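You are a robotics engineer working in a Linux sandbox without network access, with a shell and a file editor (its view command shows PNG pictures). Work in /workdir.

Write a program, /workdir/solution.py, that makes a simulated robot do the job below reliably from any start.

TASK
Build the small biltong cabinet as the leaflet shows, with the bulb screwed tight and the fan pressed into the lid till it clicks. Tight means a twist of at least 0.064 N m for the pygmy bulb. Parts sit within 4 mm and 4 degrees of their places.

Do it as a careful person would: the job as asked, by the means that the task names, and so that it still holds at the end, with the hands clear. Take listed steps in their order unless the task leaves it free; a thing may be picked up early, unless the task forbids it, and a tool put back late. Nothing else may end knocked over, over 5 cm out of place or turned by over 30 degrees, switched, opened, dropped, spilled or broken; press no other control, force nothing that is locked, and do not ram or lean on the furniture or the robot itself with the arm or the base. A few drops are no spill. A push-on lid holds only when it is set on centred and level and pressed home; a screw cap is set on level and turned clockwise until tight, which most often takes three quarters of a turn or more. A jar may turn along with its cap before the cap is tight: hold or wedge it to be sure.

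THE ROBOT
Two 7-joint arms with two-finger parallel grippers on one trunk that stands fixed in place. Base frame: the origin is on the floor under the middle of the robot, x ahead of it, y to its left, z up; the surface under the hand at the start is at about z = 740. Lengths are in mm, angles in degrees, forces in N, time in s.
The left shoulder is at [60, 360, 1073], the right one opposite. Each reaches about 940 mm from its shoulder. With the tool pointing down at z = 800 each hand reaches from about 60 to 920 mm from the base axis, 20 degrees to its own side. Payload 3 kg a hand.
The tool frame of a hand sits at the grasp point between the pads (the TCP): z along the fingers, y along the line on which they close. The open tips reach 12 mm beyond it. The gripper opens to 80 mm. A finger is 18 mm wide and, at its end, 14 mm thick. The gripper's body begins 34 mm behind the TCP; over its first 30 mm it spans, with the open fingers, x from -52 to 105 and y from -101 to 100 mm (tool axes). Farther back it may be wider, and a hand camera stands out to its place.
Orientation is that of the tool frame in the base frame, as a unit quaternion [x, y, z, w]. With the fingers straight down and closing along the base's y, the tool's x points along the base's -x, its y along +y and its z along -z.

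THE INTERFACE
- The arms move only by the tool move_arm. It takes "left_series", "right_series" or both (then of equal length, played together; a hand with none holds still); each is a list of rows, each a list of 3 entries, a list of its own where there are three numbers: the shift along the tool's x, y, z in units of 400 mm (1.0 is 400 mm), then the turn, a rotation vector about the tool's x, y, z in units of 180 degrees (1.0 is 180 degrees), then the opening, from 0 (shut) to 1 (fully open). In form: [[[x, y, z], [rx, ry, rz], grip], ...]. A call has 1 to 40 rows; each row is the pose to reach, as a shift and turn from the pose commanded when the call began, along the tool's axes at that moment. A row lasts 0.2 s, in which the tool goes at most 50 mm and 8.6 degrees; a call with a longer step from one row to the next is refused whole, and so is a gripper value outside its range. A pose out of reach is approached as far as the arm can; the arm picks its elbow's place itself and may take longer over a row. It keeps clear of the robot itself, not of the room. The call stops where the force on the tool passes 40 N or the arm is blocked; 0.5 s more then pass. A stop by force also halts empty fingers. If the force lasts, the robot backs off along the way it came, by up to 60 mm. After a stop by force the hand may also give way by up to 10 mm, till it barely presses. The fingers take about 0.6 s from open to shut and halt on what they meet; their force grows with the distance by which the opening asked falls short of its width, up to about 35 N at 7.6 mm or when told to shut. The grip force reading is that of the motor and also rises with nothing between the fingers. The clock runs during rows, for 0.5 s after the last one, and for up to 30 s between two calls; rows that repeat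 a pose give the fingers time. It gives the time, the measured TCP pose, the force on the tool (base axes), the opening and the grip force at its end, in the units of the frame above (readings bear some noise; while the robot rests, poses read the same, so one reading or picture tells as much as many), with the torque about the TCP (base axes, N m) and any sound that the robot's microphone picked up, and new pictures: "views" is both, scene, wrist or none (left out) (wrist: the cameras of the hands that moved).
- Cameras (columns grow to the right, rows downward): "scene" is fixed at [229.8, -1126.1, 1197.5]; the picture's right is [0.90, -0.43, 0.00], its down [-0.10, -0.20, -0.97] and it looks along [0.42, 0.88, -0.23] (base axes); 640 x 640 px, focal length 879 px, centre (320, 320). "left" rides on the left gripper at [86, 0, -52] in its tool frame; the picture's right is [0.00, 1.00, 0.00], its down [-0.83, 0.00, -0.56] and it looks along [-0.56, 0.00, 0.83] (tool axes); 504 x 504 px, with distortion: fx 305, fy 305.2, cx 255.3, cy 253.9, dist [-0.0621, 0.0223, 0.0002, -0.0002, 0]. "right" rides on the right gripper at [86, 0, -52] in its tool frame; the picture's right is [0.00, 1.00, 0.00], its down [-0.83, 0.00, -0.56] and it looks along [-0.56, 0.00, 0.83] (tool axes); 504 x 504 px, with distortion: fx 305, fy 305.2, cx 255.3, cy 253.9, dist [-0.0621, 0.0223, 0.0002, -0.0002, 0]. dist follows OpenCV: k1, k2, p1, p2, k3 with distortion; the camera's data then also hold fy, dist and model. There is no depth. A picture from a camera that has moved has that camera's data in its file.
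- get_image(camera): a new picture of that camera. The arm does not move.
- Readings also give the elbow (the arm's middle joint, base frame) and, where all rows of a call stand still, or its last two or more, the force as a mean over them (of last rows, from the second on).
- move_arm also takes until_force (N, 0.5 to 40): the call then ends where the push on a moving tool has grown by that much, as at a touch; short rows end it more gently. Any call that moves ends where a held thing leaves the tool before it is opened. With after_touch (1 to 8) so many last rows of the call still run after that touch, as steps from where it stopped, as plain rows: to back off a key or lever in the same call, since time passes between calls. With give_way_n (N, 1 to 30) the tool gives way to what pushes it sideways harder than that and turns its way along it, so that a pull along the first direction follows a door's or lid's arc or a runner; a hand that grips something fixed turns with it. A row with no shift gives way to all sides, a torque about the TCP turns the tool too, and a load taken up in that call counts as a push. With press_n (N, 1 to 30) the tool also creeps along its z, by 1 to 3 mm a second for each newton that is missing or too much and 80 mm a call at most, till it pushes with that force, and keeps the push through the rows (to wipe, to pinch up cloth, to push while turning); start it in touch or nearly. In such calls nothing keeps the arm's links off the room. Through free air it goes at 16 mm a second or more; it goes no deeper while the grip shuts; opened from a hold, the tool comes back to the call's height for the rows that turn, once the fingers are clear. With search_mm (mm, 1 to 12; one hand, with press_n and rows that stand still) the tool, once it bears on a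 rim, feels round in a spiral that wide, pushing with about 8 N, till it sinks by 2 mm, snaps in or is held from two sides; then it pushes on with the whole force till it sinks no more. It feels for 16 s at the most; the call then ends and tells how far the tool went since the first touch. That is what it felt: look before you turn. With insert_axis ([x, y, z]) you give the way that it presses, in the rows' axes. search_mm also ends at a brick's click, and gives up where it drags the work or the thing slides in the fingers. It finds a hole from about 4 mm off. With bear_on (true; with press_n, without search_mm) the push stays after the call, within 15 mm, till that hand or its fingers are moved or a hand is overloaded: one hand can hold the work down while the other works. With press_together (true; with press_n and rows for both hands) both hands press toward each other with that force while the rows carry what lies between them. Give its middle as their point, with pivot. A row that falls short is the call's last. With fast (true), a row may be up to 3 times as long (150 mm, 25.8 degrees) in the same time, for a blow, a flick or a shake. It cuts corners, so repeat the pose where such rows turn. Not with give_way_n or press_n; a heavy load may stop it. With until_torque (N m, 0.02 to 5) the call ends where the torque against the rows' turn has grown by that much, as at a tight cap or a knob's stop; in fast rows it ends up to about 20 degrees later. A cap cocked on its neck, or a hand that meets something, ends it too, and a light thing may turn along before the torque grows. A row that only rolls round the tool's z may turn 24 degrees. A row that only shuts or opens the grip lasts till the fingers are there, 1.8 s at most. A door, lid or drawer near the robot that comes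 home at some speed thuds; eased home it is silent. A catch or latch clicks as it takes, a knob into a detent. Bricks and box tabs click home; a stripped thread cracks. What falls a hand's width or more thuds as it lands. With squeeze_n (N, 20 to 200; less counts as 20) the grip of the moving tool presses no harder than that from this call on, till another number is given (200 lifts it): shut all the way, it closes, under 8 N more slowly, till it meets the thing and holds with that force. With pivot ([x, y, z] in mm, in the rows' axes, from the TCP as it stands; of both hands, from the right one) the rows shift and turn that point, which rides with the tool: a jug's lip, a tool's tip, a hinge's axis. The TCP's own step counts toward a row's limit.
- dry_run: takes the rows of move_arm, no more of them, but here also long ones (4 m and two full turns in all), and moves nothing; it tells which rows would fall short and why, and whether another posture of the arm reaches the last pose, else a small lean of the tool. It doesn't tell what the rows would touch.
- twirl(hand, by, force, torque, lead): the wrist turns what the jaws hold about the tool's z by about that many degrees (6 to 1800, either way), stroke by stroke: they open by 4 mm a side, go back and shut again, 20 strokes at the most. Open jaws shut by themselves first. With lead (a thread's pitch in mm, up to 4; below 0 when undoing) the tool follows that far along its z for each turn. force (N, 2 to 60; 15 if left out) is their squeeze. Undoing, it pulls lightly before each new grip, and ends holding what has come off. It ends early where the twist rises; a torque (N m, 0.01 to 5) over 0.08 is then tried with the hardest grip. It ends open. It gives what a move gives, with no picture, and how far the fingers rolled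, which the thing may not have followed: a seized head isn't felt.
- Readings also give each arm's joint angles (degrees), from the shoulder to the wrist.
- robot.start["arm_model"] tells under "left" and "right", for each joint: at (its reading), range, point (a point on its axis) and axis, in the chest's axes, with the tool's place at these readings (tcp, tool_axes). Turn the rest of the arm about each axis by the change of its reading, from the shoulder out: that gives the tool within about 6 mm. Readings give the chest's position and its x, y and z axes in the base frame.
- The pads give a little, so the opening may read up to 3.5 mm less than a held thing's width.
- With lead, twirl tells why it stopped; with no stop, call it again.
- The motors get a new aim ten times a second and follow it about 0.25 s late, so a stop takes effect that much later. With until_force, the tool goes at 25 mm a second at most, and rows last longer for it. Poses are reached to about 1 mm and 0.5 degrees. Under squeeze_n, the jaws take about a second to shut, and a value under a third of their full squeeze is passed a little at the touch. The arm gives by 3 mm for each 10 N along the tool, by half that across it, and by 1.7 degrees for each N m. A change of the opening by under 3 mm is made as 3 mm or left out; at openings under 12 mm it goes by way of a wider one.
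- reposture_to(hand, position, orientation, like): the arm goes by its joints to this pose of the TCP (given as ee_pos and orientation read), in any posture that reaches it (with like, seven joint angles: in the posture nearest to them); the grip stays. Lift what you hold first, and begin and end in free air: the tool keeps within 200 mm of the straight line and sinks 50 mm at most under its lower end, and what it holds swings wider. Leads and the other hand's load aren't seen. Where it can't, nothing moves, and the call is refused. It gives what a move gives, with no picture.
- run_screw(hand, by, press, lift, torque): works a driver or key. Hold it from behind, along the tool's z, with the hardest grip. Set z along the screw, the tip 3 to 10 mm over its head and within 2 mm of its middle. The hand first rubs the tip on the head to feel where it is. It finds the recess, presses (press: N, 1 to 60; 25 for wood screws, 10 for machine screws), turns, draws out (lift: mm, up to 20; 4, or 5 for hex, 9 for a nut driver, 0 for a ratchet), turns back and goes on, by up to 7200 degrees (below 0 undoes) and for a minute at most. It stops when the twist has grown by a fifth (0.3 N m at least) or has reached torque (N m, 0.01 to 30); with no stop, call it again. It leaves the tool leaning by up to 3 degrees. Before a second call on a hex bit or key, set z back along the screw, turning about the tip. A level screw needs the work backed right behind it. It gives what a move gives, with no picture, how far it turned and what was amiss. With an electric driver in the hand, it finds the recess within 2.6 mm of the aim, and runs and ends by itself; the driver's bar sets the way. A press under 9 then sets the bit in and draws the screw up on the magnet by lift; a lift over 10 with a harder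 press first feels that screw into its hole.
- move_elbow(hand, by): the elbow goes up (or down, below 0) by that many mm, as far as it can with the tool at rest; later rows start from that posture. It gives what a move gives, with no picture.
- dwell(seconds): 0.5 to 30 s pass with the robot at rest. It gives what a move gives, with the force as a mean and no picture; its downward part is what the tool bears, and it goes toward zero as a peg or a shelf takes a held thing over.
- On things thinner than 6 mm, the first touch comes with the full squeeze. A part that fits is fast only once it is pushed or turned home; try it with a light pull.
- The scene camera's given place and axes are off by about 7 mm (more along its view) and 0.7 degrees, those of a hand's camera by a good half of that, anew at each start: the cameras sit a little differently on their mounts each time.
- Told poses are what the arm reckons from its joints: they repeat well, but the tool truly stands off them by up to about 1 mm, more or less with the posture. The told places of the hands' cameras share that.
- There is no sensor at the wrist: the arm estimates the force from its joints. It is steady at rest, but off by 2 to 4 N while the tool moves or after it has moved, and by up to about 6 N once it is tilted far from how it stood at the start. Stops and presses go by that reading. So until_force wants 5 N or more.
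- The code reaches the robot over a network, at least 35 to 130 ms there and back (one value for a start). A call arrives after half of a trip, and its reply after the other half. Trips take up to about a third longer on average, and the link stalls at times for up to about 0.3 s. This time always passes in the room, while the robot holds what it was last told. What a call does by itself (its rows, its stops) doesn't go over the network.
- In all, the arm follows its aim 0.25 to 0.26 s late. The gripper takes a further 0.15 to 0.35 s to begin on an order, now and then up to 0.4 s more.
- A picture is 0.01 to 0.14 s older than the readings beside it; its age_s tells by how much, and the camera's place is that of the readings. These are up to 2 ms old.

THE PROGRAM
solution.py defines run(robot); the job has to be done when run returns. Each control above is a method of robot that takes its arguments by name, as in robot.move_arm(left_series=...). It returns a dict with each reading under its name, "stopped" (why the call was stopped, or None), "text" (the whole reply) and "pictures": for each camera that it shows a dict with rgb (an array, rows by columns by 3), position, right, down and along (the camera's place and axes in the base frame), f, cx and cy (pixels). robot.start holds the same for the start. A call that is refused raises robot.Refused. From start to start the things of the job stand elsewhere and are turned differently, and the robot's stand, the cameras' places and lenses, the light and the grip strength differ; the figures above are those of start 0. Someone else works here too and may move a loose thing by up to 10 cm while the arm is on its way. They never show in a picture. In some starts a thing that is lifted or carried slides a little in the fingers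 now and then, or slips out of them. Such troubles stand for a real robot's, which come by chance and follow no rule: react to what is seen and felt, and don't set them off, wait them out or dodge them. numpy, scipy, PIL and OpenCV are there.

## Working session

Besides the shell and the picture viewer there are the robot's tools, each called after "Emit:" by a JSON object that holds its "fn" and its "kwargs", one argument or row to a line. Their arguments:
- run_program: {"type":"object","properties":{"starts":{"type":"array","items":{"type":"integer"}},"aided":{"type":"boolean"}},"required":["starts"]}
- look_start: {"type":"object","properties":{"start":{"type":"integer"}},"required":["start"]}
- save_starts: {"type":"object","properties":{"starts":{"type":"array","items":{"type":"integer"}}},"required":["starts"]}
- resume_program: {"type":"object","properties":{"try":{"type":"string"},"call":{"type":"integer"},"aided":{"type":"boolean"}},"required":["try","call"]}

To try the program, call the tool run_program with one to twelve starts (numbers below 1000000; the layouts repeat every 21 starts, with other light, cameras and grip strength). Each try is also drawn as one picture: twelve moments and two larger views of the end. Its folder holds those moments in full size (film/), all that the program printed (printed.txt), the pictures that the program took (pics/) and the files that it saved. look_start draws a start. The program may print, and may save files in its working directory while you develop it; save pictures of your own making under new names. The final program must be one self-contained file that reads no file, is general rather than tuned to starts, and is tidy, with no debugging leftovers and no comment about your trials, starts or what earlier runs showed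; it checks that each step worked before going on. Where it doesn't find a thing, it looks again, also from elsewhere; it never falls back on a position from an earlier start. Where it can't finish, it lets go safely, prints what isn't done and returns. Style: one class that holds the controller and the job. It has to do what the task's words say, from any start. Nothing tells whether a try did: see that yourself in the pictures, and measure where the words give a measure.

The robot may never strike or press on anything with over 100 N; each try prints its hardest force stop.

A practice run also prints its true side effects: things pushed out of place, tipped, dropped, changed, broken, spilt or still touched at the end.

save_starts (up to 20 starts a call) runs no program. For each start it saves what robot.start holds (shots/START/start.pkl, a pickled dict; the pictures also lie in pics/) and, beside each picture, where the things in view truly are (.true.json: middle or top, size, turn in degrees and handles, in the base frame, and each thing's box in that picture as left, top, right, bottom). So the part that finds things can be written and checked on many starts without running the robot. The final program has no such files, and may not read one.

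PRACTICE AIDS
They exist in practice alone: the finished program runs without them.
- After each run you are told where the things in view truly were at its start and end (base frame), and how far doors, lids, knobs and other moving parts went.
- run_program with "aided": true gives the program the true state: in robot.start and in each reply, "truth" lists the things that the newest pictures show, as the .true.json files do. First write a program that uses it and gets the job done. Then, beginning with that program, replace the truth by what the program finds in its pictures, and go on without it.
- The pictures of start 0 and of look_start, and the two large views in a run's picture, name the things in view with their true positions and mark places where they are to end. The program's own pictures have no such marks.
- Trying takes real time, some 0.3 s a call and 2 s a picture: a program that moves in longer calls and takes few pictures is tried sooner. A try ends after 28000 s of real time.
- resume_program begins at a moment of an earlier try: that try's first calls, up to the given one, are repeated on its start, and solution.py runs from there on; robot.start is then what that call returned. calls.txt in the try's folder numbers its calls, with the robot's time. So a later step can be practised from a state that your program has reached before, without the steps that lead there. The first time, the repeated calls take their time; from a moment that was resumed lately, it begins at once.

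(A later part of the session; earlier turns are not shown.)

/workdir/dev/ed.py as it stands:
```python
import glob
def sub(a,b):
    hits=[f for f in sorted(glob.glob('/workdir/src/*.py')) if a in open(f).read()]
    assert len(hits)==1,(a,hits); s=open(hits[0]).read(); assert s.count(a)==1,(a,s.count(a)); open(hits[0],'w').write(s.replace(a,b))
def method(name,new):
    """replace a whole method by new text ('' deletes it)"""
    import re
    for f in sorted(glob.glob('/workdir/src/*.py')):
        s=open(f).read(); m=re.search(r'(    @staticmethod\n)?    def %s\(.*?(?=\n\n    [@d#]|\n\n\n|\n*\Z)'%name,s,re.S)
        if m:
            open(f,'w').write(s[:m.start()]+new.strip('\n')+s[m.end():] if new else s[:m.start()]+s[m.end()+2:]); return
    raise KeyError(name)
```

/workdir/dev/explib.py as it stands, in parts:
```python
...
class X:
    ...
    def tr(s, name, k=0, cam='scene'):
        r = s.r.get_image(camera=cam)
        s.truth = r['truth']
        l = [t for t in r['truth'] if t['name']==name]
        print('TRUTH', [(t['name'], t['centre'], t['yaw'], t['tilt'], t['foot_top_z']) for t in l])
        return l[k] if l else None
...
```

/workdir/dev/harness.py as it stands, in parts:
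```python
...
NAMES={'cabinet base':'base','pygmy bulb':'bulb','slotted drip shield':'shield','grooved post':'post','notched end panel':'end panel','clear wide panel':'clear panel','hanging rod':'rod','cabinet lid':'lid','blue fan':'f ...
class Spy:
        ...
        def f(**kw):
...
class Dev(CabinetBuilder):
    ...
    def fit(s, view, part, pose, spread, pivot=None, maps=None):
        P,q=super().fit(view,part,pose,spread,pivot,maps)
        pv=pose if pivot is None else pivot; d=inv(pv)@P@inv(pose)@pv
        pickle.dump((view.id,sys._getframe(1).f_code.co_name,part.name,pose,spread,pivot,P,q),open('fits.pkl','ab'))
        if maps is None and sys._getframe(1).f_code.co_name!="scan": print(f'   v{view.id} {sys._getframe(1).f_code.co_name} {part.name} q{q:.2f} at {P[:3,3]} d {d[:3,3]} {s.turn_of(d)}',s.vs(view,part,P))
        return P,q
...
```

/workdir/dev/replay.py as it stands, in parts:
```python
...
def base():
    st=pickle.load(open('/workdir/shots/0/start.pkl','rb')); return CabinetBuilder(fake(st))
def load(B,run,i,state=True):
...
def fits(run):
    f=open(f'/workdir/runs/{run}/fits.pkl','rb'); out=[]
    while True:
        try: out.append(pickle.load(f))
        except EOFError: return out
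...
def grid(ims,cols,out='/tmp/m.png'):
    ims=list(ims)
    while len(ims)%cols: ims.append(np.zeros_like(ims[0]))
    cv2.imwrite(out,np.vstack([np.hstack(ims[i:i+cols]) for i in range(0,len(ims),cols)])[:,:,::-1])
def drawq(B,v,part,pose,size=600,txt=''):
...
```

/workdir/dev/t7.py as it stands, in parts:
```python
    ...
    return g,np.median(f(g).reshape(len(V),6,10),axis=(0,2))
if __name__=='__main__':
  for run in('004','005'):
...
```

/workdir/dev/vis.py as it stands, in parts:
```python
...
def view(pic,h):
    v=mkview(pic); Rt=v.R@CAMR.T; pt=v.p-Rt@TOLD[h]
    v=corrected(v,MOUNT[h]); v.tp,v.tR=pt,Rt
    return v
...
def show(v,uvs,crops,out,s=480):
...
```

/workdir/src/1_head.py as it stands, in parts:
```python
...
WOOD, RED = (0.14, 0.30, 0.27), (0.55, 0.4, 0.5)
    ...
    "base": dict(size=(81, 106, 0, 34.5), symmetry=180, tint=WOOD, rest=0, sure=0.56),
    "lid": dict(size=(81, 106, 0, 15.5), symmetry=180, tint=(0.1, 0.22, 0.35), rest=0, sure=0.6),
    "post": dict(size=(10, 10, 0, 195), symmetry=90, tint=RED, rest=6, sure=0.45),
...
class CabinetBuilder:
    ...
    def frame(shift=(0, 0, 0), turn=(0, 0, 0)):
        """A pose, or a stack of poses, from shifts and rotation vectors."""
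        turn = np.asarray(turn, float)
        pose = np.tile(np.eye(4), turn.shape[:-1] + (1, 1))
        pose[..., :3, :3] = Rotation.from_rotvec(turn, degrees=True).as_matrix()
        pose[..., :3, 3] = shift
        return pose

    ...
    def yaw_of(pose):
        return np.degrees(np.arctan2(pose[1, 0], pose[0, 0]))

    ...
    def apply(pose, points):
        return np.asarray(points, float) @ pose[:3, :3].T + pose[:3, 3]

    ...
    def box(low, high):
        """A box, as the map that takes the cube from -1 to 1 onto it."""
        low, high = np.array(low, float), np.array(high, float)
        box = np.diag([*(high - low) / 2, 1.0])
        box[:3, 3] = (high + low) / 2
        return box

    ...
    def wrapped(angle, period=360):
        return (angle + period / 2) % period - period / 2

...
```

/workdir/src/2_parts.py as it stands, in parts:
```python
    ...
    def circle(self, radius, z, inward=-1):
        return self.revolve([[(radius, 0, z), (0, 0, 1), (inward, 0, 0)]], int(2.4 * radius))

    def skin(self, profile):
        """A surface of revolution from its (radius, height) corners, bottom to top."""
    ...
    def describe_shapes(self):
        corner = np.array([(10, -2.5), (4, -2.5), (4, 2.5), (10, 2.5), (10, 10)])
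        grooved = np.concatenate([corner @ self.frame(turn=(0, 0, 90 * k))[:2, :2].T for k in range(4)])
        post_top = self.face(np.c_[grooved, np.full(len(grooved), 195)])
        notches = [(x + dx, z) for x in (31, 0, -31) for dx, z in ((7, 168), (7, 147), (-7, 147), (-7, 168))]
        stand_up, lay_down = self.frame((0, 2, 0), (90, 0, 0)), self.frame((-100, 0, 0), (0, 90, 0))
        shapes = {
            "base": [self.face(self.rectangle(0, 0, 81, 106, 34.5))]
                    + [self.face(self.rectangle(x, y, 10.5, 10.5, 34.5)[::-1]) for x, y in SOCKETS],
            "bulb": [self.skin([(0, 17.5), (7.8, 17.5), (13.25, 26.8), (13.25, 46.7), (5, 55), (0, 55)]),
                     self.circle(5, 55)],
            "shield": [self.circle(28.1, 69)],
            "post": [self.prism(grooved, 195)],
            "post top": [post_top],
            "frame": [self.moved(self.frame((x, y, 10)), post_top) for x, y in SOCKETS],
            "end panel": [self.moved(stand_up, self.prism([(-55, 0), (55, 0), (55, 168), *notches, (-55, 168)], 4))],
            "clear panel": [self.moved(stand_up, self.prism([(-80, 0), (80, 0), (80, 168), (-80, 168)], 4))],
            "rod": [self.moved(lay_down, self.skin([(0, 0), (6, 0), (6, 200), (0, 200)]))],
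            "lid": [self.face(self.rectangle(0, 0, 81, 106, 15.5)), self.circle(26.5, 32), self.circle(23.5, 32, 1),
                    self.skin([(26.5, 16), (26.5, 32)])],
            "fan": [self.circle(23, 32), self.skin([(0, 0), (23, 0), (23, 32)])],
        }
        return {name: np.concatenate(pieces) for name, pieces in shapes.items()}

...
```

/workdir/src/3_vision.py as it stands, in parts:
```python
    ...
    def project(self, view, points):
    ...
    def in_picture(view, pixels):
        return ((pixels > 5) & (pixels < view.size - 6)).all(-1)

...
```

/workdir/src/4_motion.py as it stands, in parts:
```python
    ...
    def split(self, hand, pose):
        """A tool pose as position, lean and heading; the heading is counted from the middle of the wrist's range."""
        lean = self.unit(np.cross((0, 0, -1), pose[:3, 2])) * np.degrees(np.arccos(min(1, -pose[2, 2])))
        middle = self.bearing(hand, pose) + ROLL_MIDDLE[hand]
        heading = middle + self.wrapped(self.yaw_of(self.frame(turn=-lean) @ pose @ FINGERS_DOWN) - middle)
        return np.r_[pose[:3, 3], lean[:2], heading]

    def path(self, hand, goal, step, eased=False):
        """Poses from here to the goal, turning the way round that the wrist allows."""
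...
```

View /workdir/runs/023_start0/film.png

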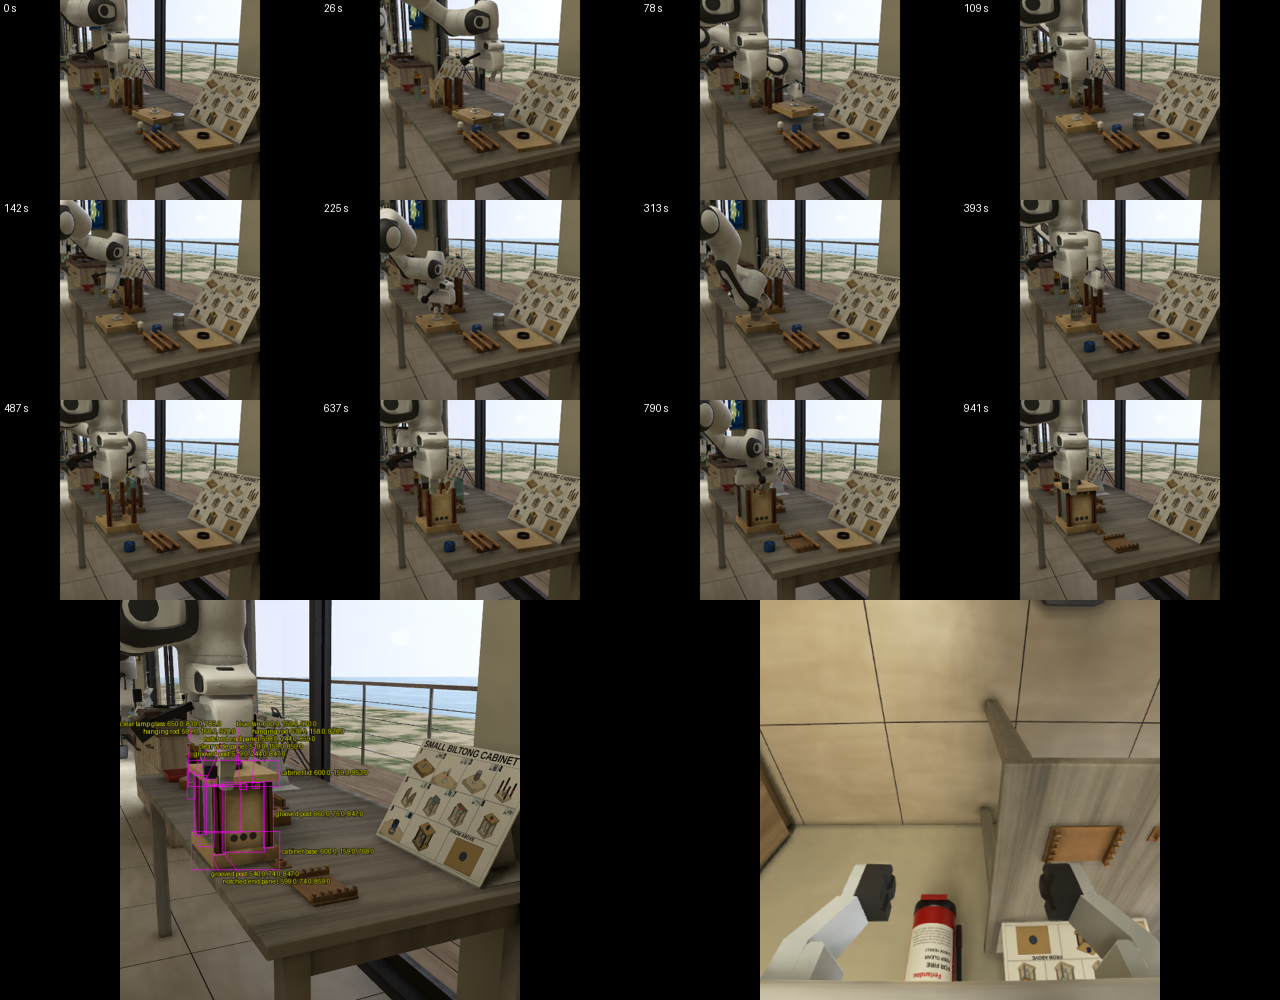

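```bash
cd /workdir; awk '/place_base/{c++} c>=1' runs/023_start7/printed.txt | grep -v search | head -22 | cut -c1-170 | sed 's/  */ /g'; cd dev; cat > show.py <<'E'
from replay import *
# usage: show.py cols size run:view[:k] ...   draws the k-th (default last) logged fit of that view
B=base(); ims=[]
for a in sys.argv[3:]:
    run,i,*k=a.split(':'); v=load(B,run,int(i)); F=[f for f in fits(run) if f[0]==int(i)]; f=F[int(k[0]) if k else -1]
    ims.append(drawq(B,v,B.parts[f[2]],f[6],int(sys.argv[2]),f'{a} {f[1]}'))
grid(ims,int(sys.argv[1]))
E
python3 show.py 3 600 023_start1:51 023_start1:52:0 023_start1:53 023_start1:54 023_start12:70 023_start0:77
```

```text
== [37] t=88 real=184 place_base ()
 grasp base left [809.1 187.2 799.3 0. -0. -17.6] cost 0 over -28
 v9 fetch base q0.86 at [807.4 188.8 744.1] d [-1.3 2. 1.8] [ 0. -0. 0.1] err [-4.6 -1.2 4.6] tilt 0 dyaw -0.4
 v10 close_in base q0.75 at [807.2 188.1 744.7] d [-0.3 -0.7 0.6] [ 0. -0. 0.1] err [-4.8 -1.9 5.2] tilt 0 dyaw -0.4
 [47] t=108 jaws 0 -> 27.8 [808.4 190.3 801.2]
 v11 <genexpr> base q0.60 at [594.8 161.3 781.9] d [-1.3 -0.5 1.7] [-0.1 1.4 -0.8] err [-4.5 2. 6.4] tilt 0 dyaw -0.0
 v11 <genexpr> base q0.60 at [594.9 160.6 780.5] d [-1.9 -0.7 0.3] [-0.5 0.5 -0.8] err [-4.7 1.7 5. ] tilt 0 dyaw -0.1
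 sink to -4.0 F7: 6.6 [0.5 0.4] True [-0.6, 0.3, -5.4]
Setback: something is in the way of the base.
 v12 <genexpr> base q0.53 at [807.4 187.9 782.6] d [-0.1 -0.2 -0.8] [-0. 0.3 -2.2] err [-5.6 0.8 6.1] tilt 1 dyaw 0.0
 v12 <genexpr> base q0.53 at [807.9 187.2 781.2] d [-0.4 -0.5 -2.1] [-0.4 -0.7 -2.2] err [-5.5 0.4 4.7] tilt 1 dyaw 0.1
 sink to -4.0 F7: 2.7 [ 0.6 -1. ] True [-1.3, -0.2, -4.1]
 [61] t=129 jaws 60 -> 60.5 [809.6 188.4 802.8]
 grasp base left [807.4 188.8 801.1 0. -0. -17.4] cost 0 over -30
 v13 fetch base q0.85 at [808.5 186.3 744. ] d [ 0.6 -2.7 -0.1] [ 0. -0. -2.] err [-4.5 -1.7 4.5] tilt 0 dyaw -0.5
 v14 close_in base q0.03 at [804.1 183.4 743.5] d [-4.9 -2. -0.5] [-0. 0. -0.7] err [-95.9 -30.6 4. ] tilt 0 dyaw -0.2
 scan: base(895,213)
 grasp base left [895.3 213.5 801.6 -0. -24. -0.1] cost 13 over -17
 v16 fetch base q0.74 at [894.5 212.1 742. ] d [-1. -1.2 -2.6] [ 0. -0. 0.1] err [-5.5 -1.9 2.5] tilt 0 dyaw 0.0
 v17 close_in base q0.34 at [895.9 207.3 740.9] d [ 0.6 -5. -1.1] [-0. 0. -0.5] err [-4.1 -6.7 1.4] tilt 0 dyaw -0.5
 [82] t=165 jaws 0 -> 27.5 [894.8 213.6 799. ]
 v18 <genexpr> base q0.39 at [596.2 160.7 781.3] d [-0. -0.1 -0.3] [-0.7 1.2 -2.4] err [-5.3 0.8 1.8] tilt 0 dyaw -4.7
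```

View /tmp/m.png

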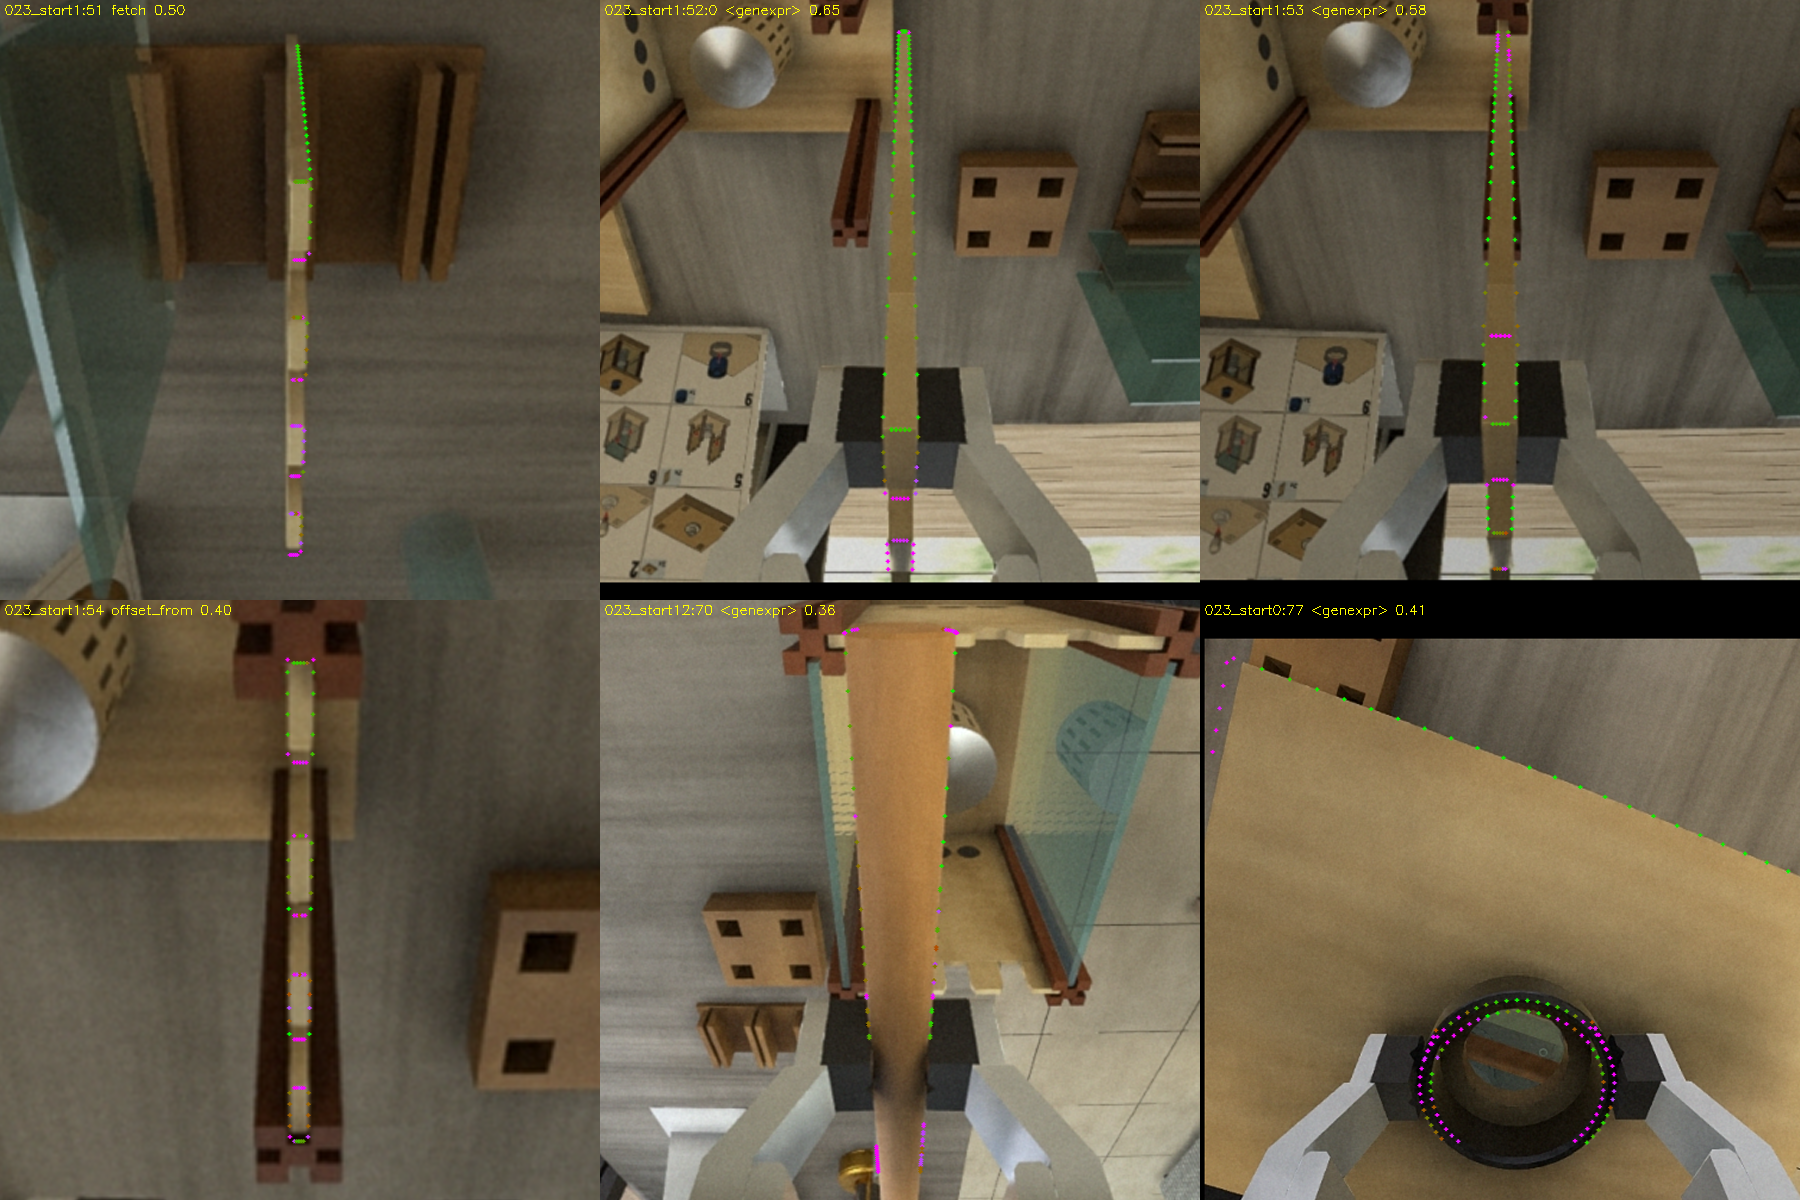

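```bash
cd /workdir/dev; grep -nE "fetch (end|clear|lid|fan)|offset_from (clear|lid|rod|fan)|between_supports end|close_in lid" ../runs/023_start0/printed.txt | cut -c1-60 | tr '\n' ';'; cat > t12.py <<'E'
from replay import *
B=base()
def rect(v,pose,ax,ay,xr,yr,k=10,off=(0,0,0)):
    X,Y=np.meshgrid(np.arange(*xr,1/k),np.arange(*yr,1/k)[::-1])
    P=B.apply(pose,X[...,None]*np.array(ax)+Y[...,None]*np.array(ay)+off); U=B.project(v,P).astype(np.float32)
    im=cv2.remap(v.rgb.astype(np.uint8),U[...,0],U[...,1],cv2.INTER_CUBIC)
    for x in range(xr[0],xr[1]):
        if x%5==0: c=int((x-xr[0])*k); cv2.line(im,(c,0),(c,8+8*(x%10==0)),(255,0,0)); x%10==0 and cv2.putText(im,str(x),(c-8,28),0,0.4,(255,255,0))
    for y in range(yr[0],yr[1]):
        if y%5==0: r=int((yr[1]-y)*k); cv2.line(im,(0,r),(12,r),(255,0,0)); cv2.putText(im,str(y),(14,r+4),0,0.4,(255,255,0))
    return im
if __name__=='__main__':
  ims=[]
  for run,i in [a.split(':') for a in sys.argv[1:]]:
    v=load(B,run,int(i)); c=v.camera[:3,3]; best=None
    for t in v.truth:
        if 'notched' in t['name']:
            P=B.frame((*t['centre'][:2],t['foot_top_z'][0]),(0,0,t['yaw'])); l=B.apply(inv(P),c)
            u=B.project(v,B.apply(P,(0,0,168)))
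            if B.in_picture(v,u) and (best is None or abs(l[1])/norm(l-(0,0,168))>best[0]): best=(abs(l[1])/norm(l-(0,0,168)),P,l)
    _,P,l=best; print(l); ims.append(rect(v,P,(1,0,0),(0,0,1),(-62,62),(138,175),12,(0,2*np.sign(l[1]),0)))
  grid(ims,1)
E

```

```text
50:   v32 fetch fan q0.82 at [746.1  -2.1 738.9] d [ 2.5 -0.;110:   v47 fetch end panel q0.62 at [689.6 553.7 748.2] d [-;126:   v51 fetch end panel q0.59 at [749.7 553.1 750.3] d [-;142:   v55 fetch clear panel q0.47 at [809.7 554.  748.1] d ;155:   v58 offset_from clear panel q0.68 at [538.  158.8 774;158:   v59 fetch clear panel q0.47 at [869.6 554.4 747.4] d ;171:   v62 offset_from clear panel q0.64 at [658.5 159.8 774;179:   v64 between_supports end panel q0.42 at [599.2  74.4 ;180:   v64 between_supports end panel q0.38 at [598.  243.6 ;185:   v65 offset_from rod q0.57 at [629.8 158.4 928. ] d [-;193:   v67 between_supports end panel q0.56 at [598.9  74.4 ;194:   v67 between_supports end panel q0.00 at [598.1 244.6 ;199:   v68 offset_from rod q0.60 at [599.  160.5 925.1] d [ ;207:   v70 between_supports end panel q0.58 at [598.9  74.4 ;208:   v70 between_supports end panel q0.42 at [598.  244.3 ;213:   v71 offset_from rod q0.56 at [567.2 159.6 926.5] d [ ;217:   v73 fetch lid q0.55 at [ 881.4 -189.   736.5] d [0.6 ;221:   v75 fetch lid q0.80 at [ 883.9 -186.8  741. ] d [ 0.2;222:   v76 close_in lid q0.58 at [ 884.  -186.7  740.4] d [-;230:   v78 offset_from lid q0.67 at [600.8 159.3 937.8] d [-;233:   v79 fetch fan q0.81 at [ 560.3 -149.4  739. ] d [ 0.2;245:   v82 offset_from fan q0.69 at [599.6 158.5 953.5] d [-;
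```

```bash
cd /workdir/dev; python3 t12.py 023_start0:58 023_start0:68 023_start0:54
```

```text
[  64.2 -216.4  316.1]
[ -0.07 190.83 312.9 ]
[101.9   1.4 307.6]
```

View /tmp/m.png

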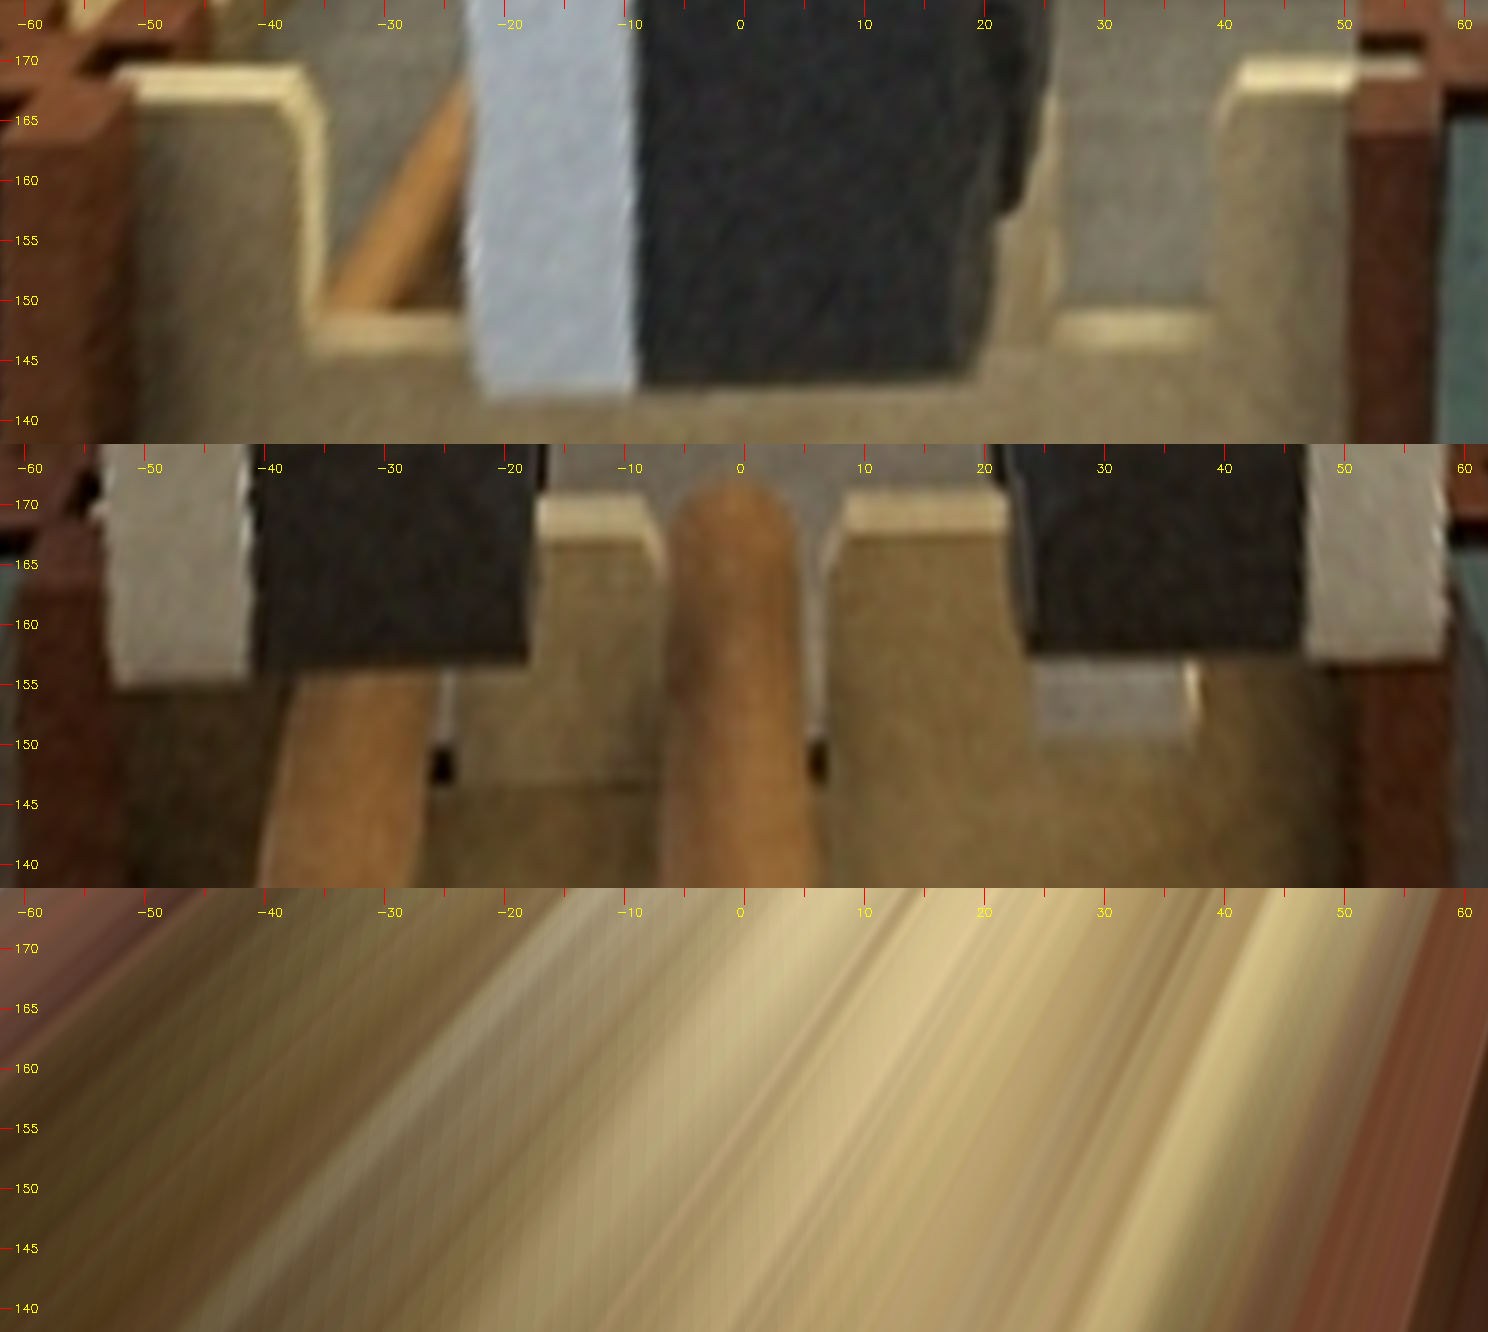

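```bash
cd /workdir/dev; cat > t13.py <<'E'
from t12 import *
ims=[]
for run,i in (('023_start0',75),('023_start0',76),('023_start0',78)):
    v=load(B,run,i); f=[f for f in fits(run) if f[0]==i][-1]; P=f[6]; c=B.apply(inv(P),v.camera[:3,3]); print(c)
    P=P@B.frame(turn=(0,0,np.degrees(np.arctan2(c[1],c[0]))))
    ims.append(rect(v,P,(1,0,0),(0,1,0),(-34,34),(-34,34),8,(0,0,32)))
for i in (75,76,78): ims.append(cv2.resize(load(B,'023_start0',i).rgb.astype(np.uint8),(544,544)))
grid(ims,3)
E
python3 t13.py
```

```text
[ -6.67  -3.95 226.95]
[-53.67 -21.18 116.31]
[-55.61 -21.51 234.32]
```

View /tmp/m.png

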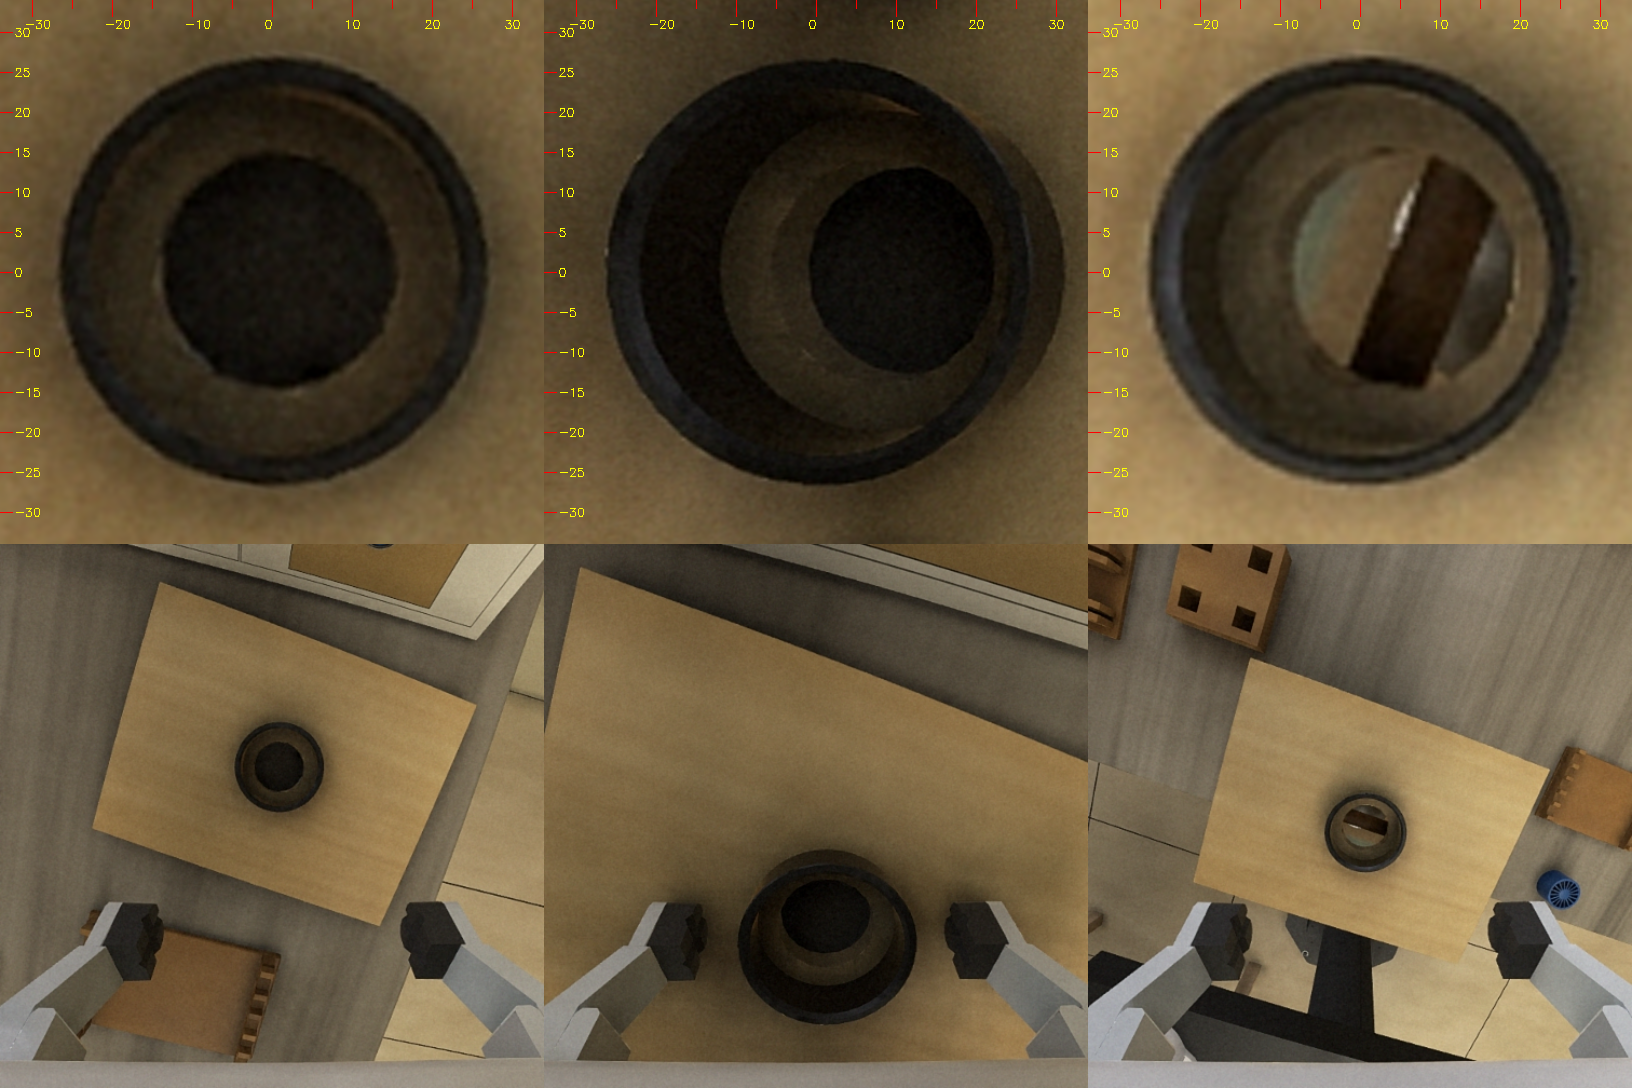

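```bash
cd /workdir; cat > /tmp/p.py <<'E'
import sys; sys.path.insert(0,'/workdir/dev')
from ed import *
sub('''        notches = [(x + dx, z) for x in (31, 0, -31) for dx, z in ((7, 168), (7, 147), (-7, 147), (-7, 168))]
''','''        notch = ((8.7, 168), (7, 164.5), (7, 147), (-7, 147), (-7, 164.5), (-8.7, 168))
        notches = [(x + dx, z) for x in (31, 0, -31) for dx, z in notch]
''')
sub('''self.circle(26.5, 32), self.circle(23.5, 32, 1),
                    self.skin([(26.5, 16), (26.5, 32)])],''','''self.circle(26.5, 32, 1)],''')
sub('''symmetry=180, tint=(0.1, 0.22, 0.35), rest=0, sure=0.6''','''symmetry=180, tint=WOOD, rest=0, sure=0.62''')
E
python3 /tmp/p.py; cd dev; cat > refit.py <<'E'
from replay import *
# usage: refit.py part callers runs...  : repeats logged fits with the current code
B=base()
def err(v,part,pose):
    n={'post top':'post'}.get(part.name,part.name); tr=[t for t in v.truth or [] if NAMES.get(t['name'])==n]
    if not tr: return ''
    c=B.apply(pose,(0,0,{'base':28.5,'lid':16,'shield':38.5}.get(n,part.box[2,3]))); t=min(tr,key=lambda t:norm(c-t['centre']))
    return str((c-t['centre']).round(1))+' y%.1f'%B.wrapped(B.yaw_of(pose)-t['yaw'],90)+' t%.1f'%np.degrees(np.arccos(min(1,pose[2,2])))
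if __name__=='__main__':
  for run in sys.argv[3:]:
    for i,who,n,pose,spread,pivot,P,q in fits(run):
        if n==sys.argv[1] and (who in sys.argv[2].split(',') or sys.argv[2]=='all' and who not in('search','scan')):
            v=load(B,run,i); p=B.parts[n]; P2,q2=B.fit(v,p,pose,spread,pivot)
            print(run[-7:],i,who[:8],'%.2f'%q,err(v,p,P),'->','%.2f'%q2,err(v,p,P2))
E
python3 refit.py lid all 023_start0 | sed 's/  */ /g'; python3 refit.py "end panel" all 023_start{0,1,7,12} | sed 's/  */ /g' | head -60
```

```text
_start0 73 fetch 0.55 [-1.6 -2. -3.5] y-0.5 t0.0 -> 0.89 [0.5 0.1 0.8] y-0.5 t0.0
_start0 75 fetch 0.80 [-0.1 0.2 1. ] y-0.5 t0.0 -> 0.90 [-0.1 0.2 1. ] y-0.5 t0.0
_start0 76 close_in 0.58 [-0. 0.3 0.4] y-0.4 t0.0 -> 0.76 [-0.1 0.4 0.4] y-0.5 t0.0
_start0 77 <genexpr 0.40 [-0.3 0.4 -0.2] y-0.2 t2.8 -> 0.48 [0.6 0.4 0.1] y-0.3 t0.5
_start0 77 <genexpr 0.40 [-0.3 0.1 -0.6] y-0.1 t3.1 -> 0.47 [0.8 0.5 0.3] y-0.5 t0.8
_start0 78 offset_f 0.67 [-0.1 0.4 0.8] y-0.5 t0.3 -> 0.70 [-0.2 0.3 0.8] y-0.5 t0.2
_start0 81 see_cabi 0.55 [-0.6 0.4 0.4] y-0.5 t0.0 -> 0.75 [-0.6 0.5 0.5] y-0.5 t0.0
_start0 47 fetch 0.62 [-0.4 -1.3 0.2] y-0.2 t0.0 -> 0.68 [-0.4 -1.1 -0.3] y-0.2 t0.0
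_start0 48 <genexpr 0.63 [-1.3 -0.2 1.2] y0.4 t1.5 -> 0.66 [-0.4 -0.1 -0.1] y0.3 t1.0
_start0 48 <genexpr 0.60 [-0.8 -0.2 0.8] y0.3 t1.2 -> 0.66 [-0.4 -0.1 -0.1] y0.3 t1.0
_start0 49 <genexpr 0.61 [-0.9 0.3 0.9] y0.3 t0.3 -> 0.59 [-1.1 0.3 -0.3] y0.3 t1.0
_start0 49 <genexpr 0.61 [-0.9 0.3 0.9] y0.3 t0.3 -> 0.60 [-0.3 0.4 -0.5] y0.3 t0.7
_start0 50 offset_f 0.40 [-0.3 0.1 0.6] y0.3 t0.3 -> 0.49 [ 0.4 0.1 -2. ] y0.3 t0.2
_start0 51 fetch 0.59 [-0.3 -1.9 2.3] y-0.2 t0.0 -> 0.65 [-0.3 -1.1 -0.1] y-0.2 t0.0
_start0 52 <genexpr 0.68 [-1.3 -0.1 0.5] y0.4 t0.9 -> 0.71 [-0.3 -0.1 -1. ] y0.3 t0.5
_start0 52 <genexpr 0.68 [-0.3 -0.1 -1. ] y0.3 t0.5 -> 0.74 [ 0.2 -0. -1.8] y0.3 t0.2
_start0 53 <genexpr 0.62 [-1.2 -0.2 1.2] y0.4 t0.0 -> 0.61 [-1.4 -0.3 -0.1] y0.3 t0.8
_start0 53 <genexpr 0.62 [-1.2 -0.2 1.2] y0.4 t0.0 -> 0.60 [-1. -0.2 -0.2] y0.3 t0.6
_start0 54 offset_f 0.37 [-1.3 0.3 -1.9] y0.4 t0.3 -> 0.42 [-0.2 0.4 -1.6] y0.4 t0.1
_start0 64 between_ 0.42 [ 0.2 0.4 -0.4] y0.4 t0.0 -> 0.55 [ 0. 0.4 -0.4] y0.4 t0.0
_start0 64 between_ 0.38 [-0. -0.4 -0.4] y-0.6 t0.0 -> 0.48 [-0.1 -0.3 -0.4] y-0.6 t0.0
_start0 67 between_ 0.56 [-0.1 0.4 -0.4] y0.4 t0.0 -> 0.56 [-0.1 0.4 -0.4] y0.4 t0.0
_start0 67 between_ 0.00 [ 0.1 0.6 -0.4] y-0.6 t0.0 -> 0.30 [ 2.3 2.1 -0.4] y-0.6 t0.0
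_start0 70 between_ 0.58 [-0.1 0.4 -0.6] y0.4 t0.0 -> 0.58 [-0. 0.4 -0.6] y0.4 t0.0
_start0 70 between_ 0.42 [ 0. 0.3 -0.6] y-0.6 t0.0 -> 0.47 [ 0. 0.3 -0.6] y-0.6 t0.0
_start1 47 fetch 0.48 [-0. -3.9 2.5] y0.1 t0.0 -> 0.62 [-0.3 -0. -0.6] y-0.1 t0.0
_start1 48 <genexpr 0.72 [ 0.1 -0.3 0.6] y-0.3 t0.7 -> 0.73 [ 1. -0.2 -0.6] y-0.3 t0.2
_start1 48 <genexpr 0.72 [ 0.1 -0.3 0.6] y-0.3 t0.7 -> 0.68 [ 0.4 -0.3 0.2] y-0.3 t0.5
_start1 49 <genexpr 0.59 [-1.1 0.3 0.5] y-0.3 t0.2 -> 0.58 [-1.7 0.3 -0.6] y-0.3 t0.7
_start1 49 <genexpr 0.53 [-0.3 0.3 -2. ] y-0.3 t8.0 -> 0.53 [-0.1 0.3 -2.8] y-0.3 t7.8
_start1 50 offset_f 0.48 [-0.3 -0.3 -1.6] y-0.2 t0.3 -> 0.58 [ 0.5 -0.3 -0.8] y-0.2 t0.1
_start1 51 fetch 0.50 [-0. -1.6 2.8] y-0.0 t0.0 -> 0.57 [-0.2 -0.6 -0.2] y-0.0 t0.0
_start1 52 <genexpr 0.65 [-0.4 -0.4 0.1] y-0.2 t0.2 -> 0.61 [ 0.4 -0.4 -1.1] y-0.2 t0.2
_start1 52 <genexpr 0.62 [ 2. -0.4 -3.5] y-0.3 t1.0 -> 0.65 [-0.1 -0.4 -6.9] y-0.2 t1.5
_start1 53 <genexpr 0.54 [-1. 0.2 -6.1] y-0.2 t1.5 -> 0.58 [-1.3 0.2 -6.1] y-0.3 t0.7
_start1 53 <genexpr 0.58 [-0. 0.2 -3.2] y-0.2 t3.8 -> 0.61 [ 0.1 0.2 -0.9] y-0.2 t4.6
_start1 54 offset_f 0.40 [-0.3 0.1 2.2] y0.5 t0.5 -> 0.44 [ 0.6 0.1 -1. ] y0.5 t0.3
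_start1 55 offset_f 0.42 [-0.3 0.1 3.1] y-0.4 t0.5 -> 0.48 [ 0.2 -0. -0.8] y-0.4 t0.2
_start7 54 fetch 0.47 [-0.2 -1.2 3.8] y0.0 t0.0 -> 0.61 [ 0. -0.2 0.5] y0.0 t0.0
_start7 55 <genexpr 0.71 [-0.1 0.5 1.4] y0.1 t0.5 -> 0.66 [0.8 0.5 0.1] y0.1 t0.3
_start7 55 <genexpr 0.71 [-0.1 0.5 1.4] y0.1 t0.5 -> 0.66 [0.8 0.5 0.1] y0.1 t0.3
_start7 56 <genexpr 0.49 [-0.2 -0.1 0.3] y-0.4 t0.1 -> 0.46 [ 0.6 -0.1 -0.7] y-0.4 t0.1
_start7 56 <genexpr 0.50 [-0.4 -0.1 -0.2] y-0.3 t0.4 -> 0.45 [ 2.2 0. -1.2] y-0.3 t0.1
_start7 57 offset_f 0.44 [-0.4 -0.4 -1.3] y0.5 t0.3 -> 0.60 [ 0.3 -0.2 -0.3] y0.5 t0.1
_start7 58 fetch 0.45 [-0. -1.2 3.9] y0.0 t0.0 -> 0.54 [ 0.2 -0.2 0.5] y-0.0 t0.0
_start7 59 <genexpr 0.53 [0. 0.3 0.4] y0.4 t0.4 -> 0.49 [ 0.7 0.3 -0.7] y0.4 t0.3
_start7 59 <genexpr 0.53 [0. 0.3 0.4] y0.4 t0.4 -> 0.49 [ 0.7 0.3 -0.7] y0.4 t0.3
_start7 60 <genexpr 0.54 [-0.5 -0.3 0.9] y-0.1 t0.3 -> 0.51 [ 1.5 -0.2 -0.5] y0.0 t0.3
_start7 60 <genexpr 0.52 [ 0.4 -0.3 0.8] y-0.1 t0.0 -> 0.52 [ 2.1 -0.1 -0.6] y0.1 t0.1
_start7 61 offset_f 0.40 [-0.4 -0.1 3.1] y0.0 t0.4 -> 0.50 [ 0.3 -0.1 -0.5] y0.0 t0.1
_start7 62 offset_f 0.40 [-0.1 0.1 2.8] y0.0 t0.2 -> 0.49 [ 0.3 0.1 -0.5] y0.1 t0.1
start12 47 fetch 0.65 [-0.2 2. -3.2] y0.1 t0.0 -> 0.69 [-0.2 0.9 -0.5] y0.1 t0.0
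start12 48 <genexpr 0.80 [0.6 1.5 0.9] y-0.4 t0.5 -> 0.80 [0.6 1.5 1. ] y-0.4 t0.5
start12 48 <genexpr 0.80 [0.6 1.5 1. ] y-0.4 t0.6 -> 0.80 [0.5 1.5 1.1] y-0.4 t0.6
start12 49 <genexpr 0.60 [-1.2 1. -0.7] y0.5 t1.2 -> 0.61 [-1.4 1. -1. ] y0.5 t1.5
start12 49 <genexpr 0.61 [-1.1 1. -0.6] y0.5 t1.1 -> 0.61 [-1.4 1. -1. ] y0.5 t1.5
start12 50 offset_f 0.50 [-0.9 1.7 -0.7] y0.6 t0.3 -> 0.60 [ 0.4 1.7 -0.6] y0.6 t0.1
start12 51 fetch 0.61 [-0.2 2. -3.4] y0.1 t0.0 -> 0.63 [-0.2 1. -0.7] y0.1 t0.0
start12 52 <genexpr 0.78 [-0.2 1.4 0.3] y0.0 t0.7 -> 0.81 [ 0.7 1.4 -1. ] y0.0 t0.3
start12 52 <genexpr 0.78 [-0.3 1.4 0.5] y0.0 t0.7 -> 0.74 [-1.4 1.5 -1.2] y0.0 t0.6
start12 53 <genexpr 0.69 [ 0.2 1.7 -0.1] y0.4 t0.2 -> 0.71 [-0.6 1.7 -1.4] y0.5 t1.1
start12 53 <genexpr 0.68 [-1.9 1.7 -3.9] y0.5 t2.9 -> 0.72 [-0.4 1.7 -1.3] y0.5 t1.0
start12 54 offset_f 0.47 [ 0.8 0.9 -2.4] y-0.4 t0.1 -> 0.49 [ 0.6 0.9 -0.8] y-0.4 t0.2
```

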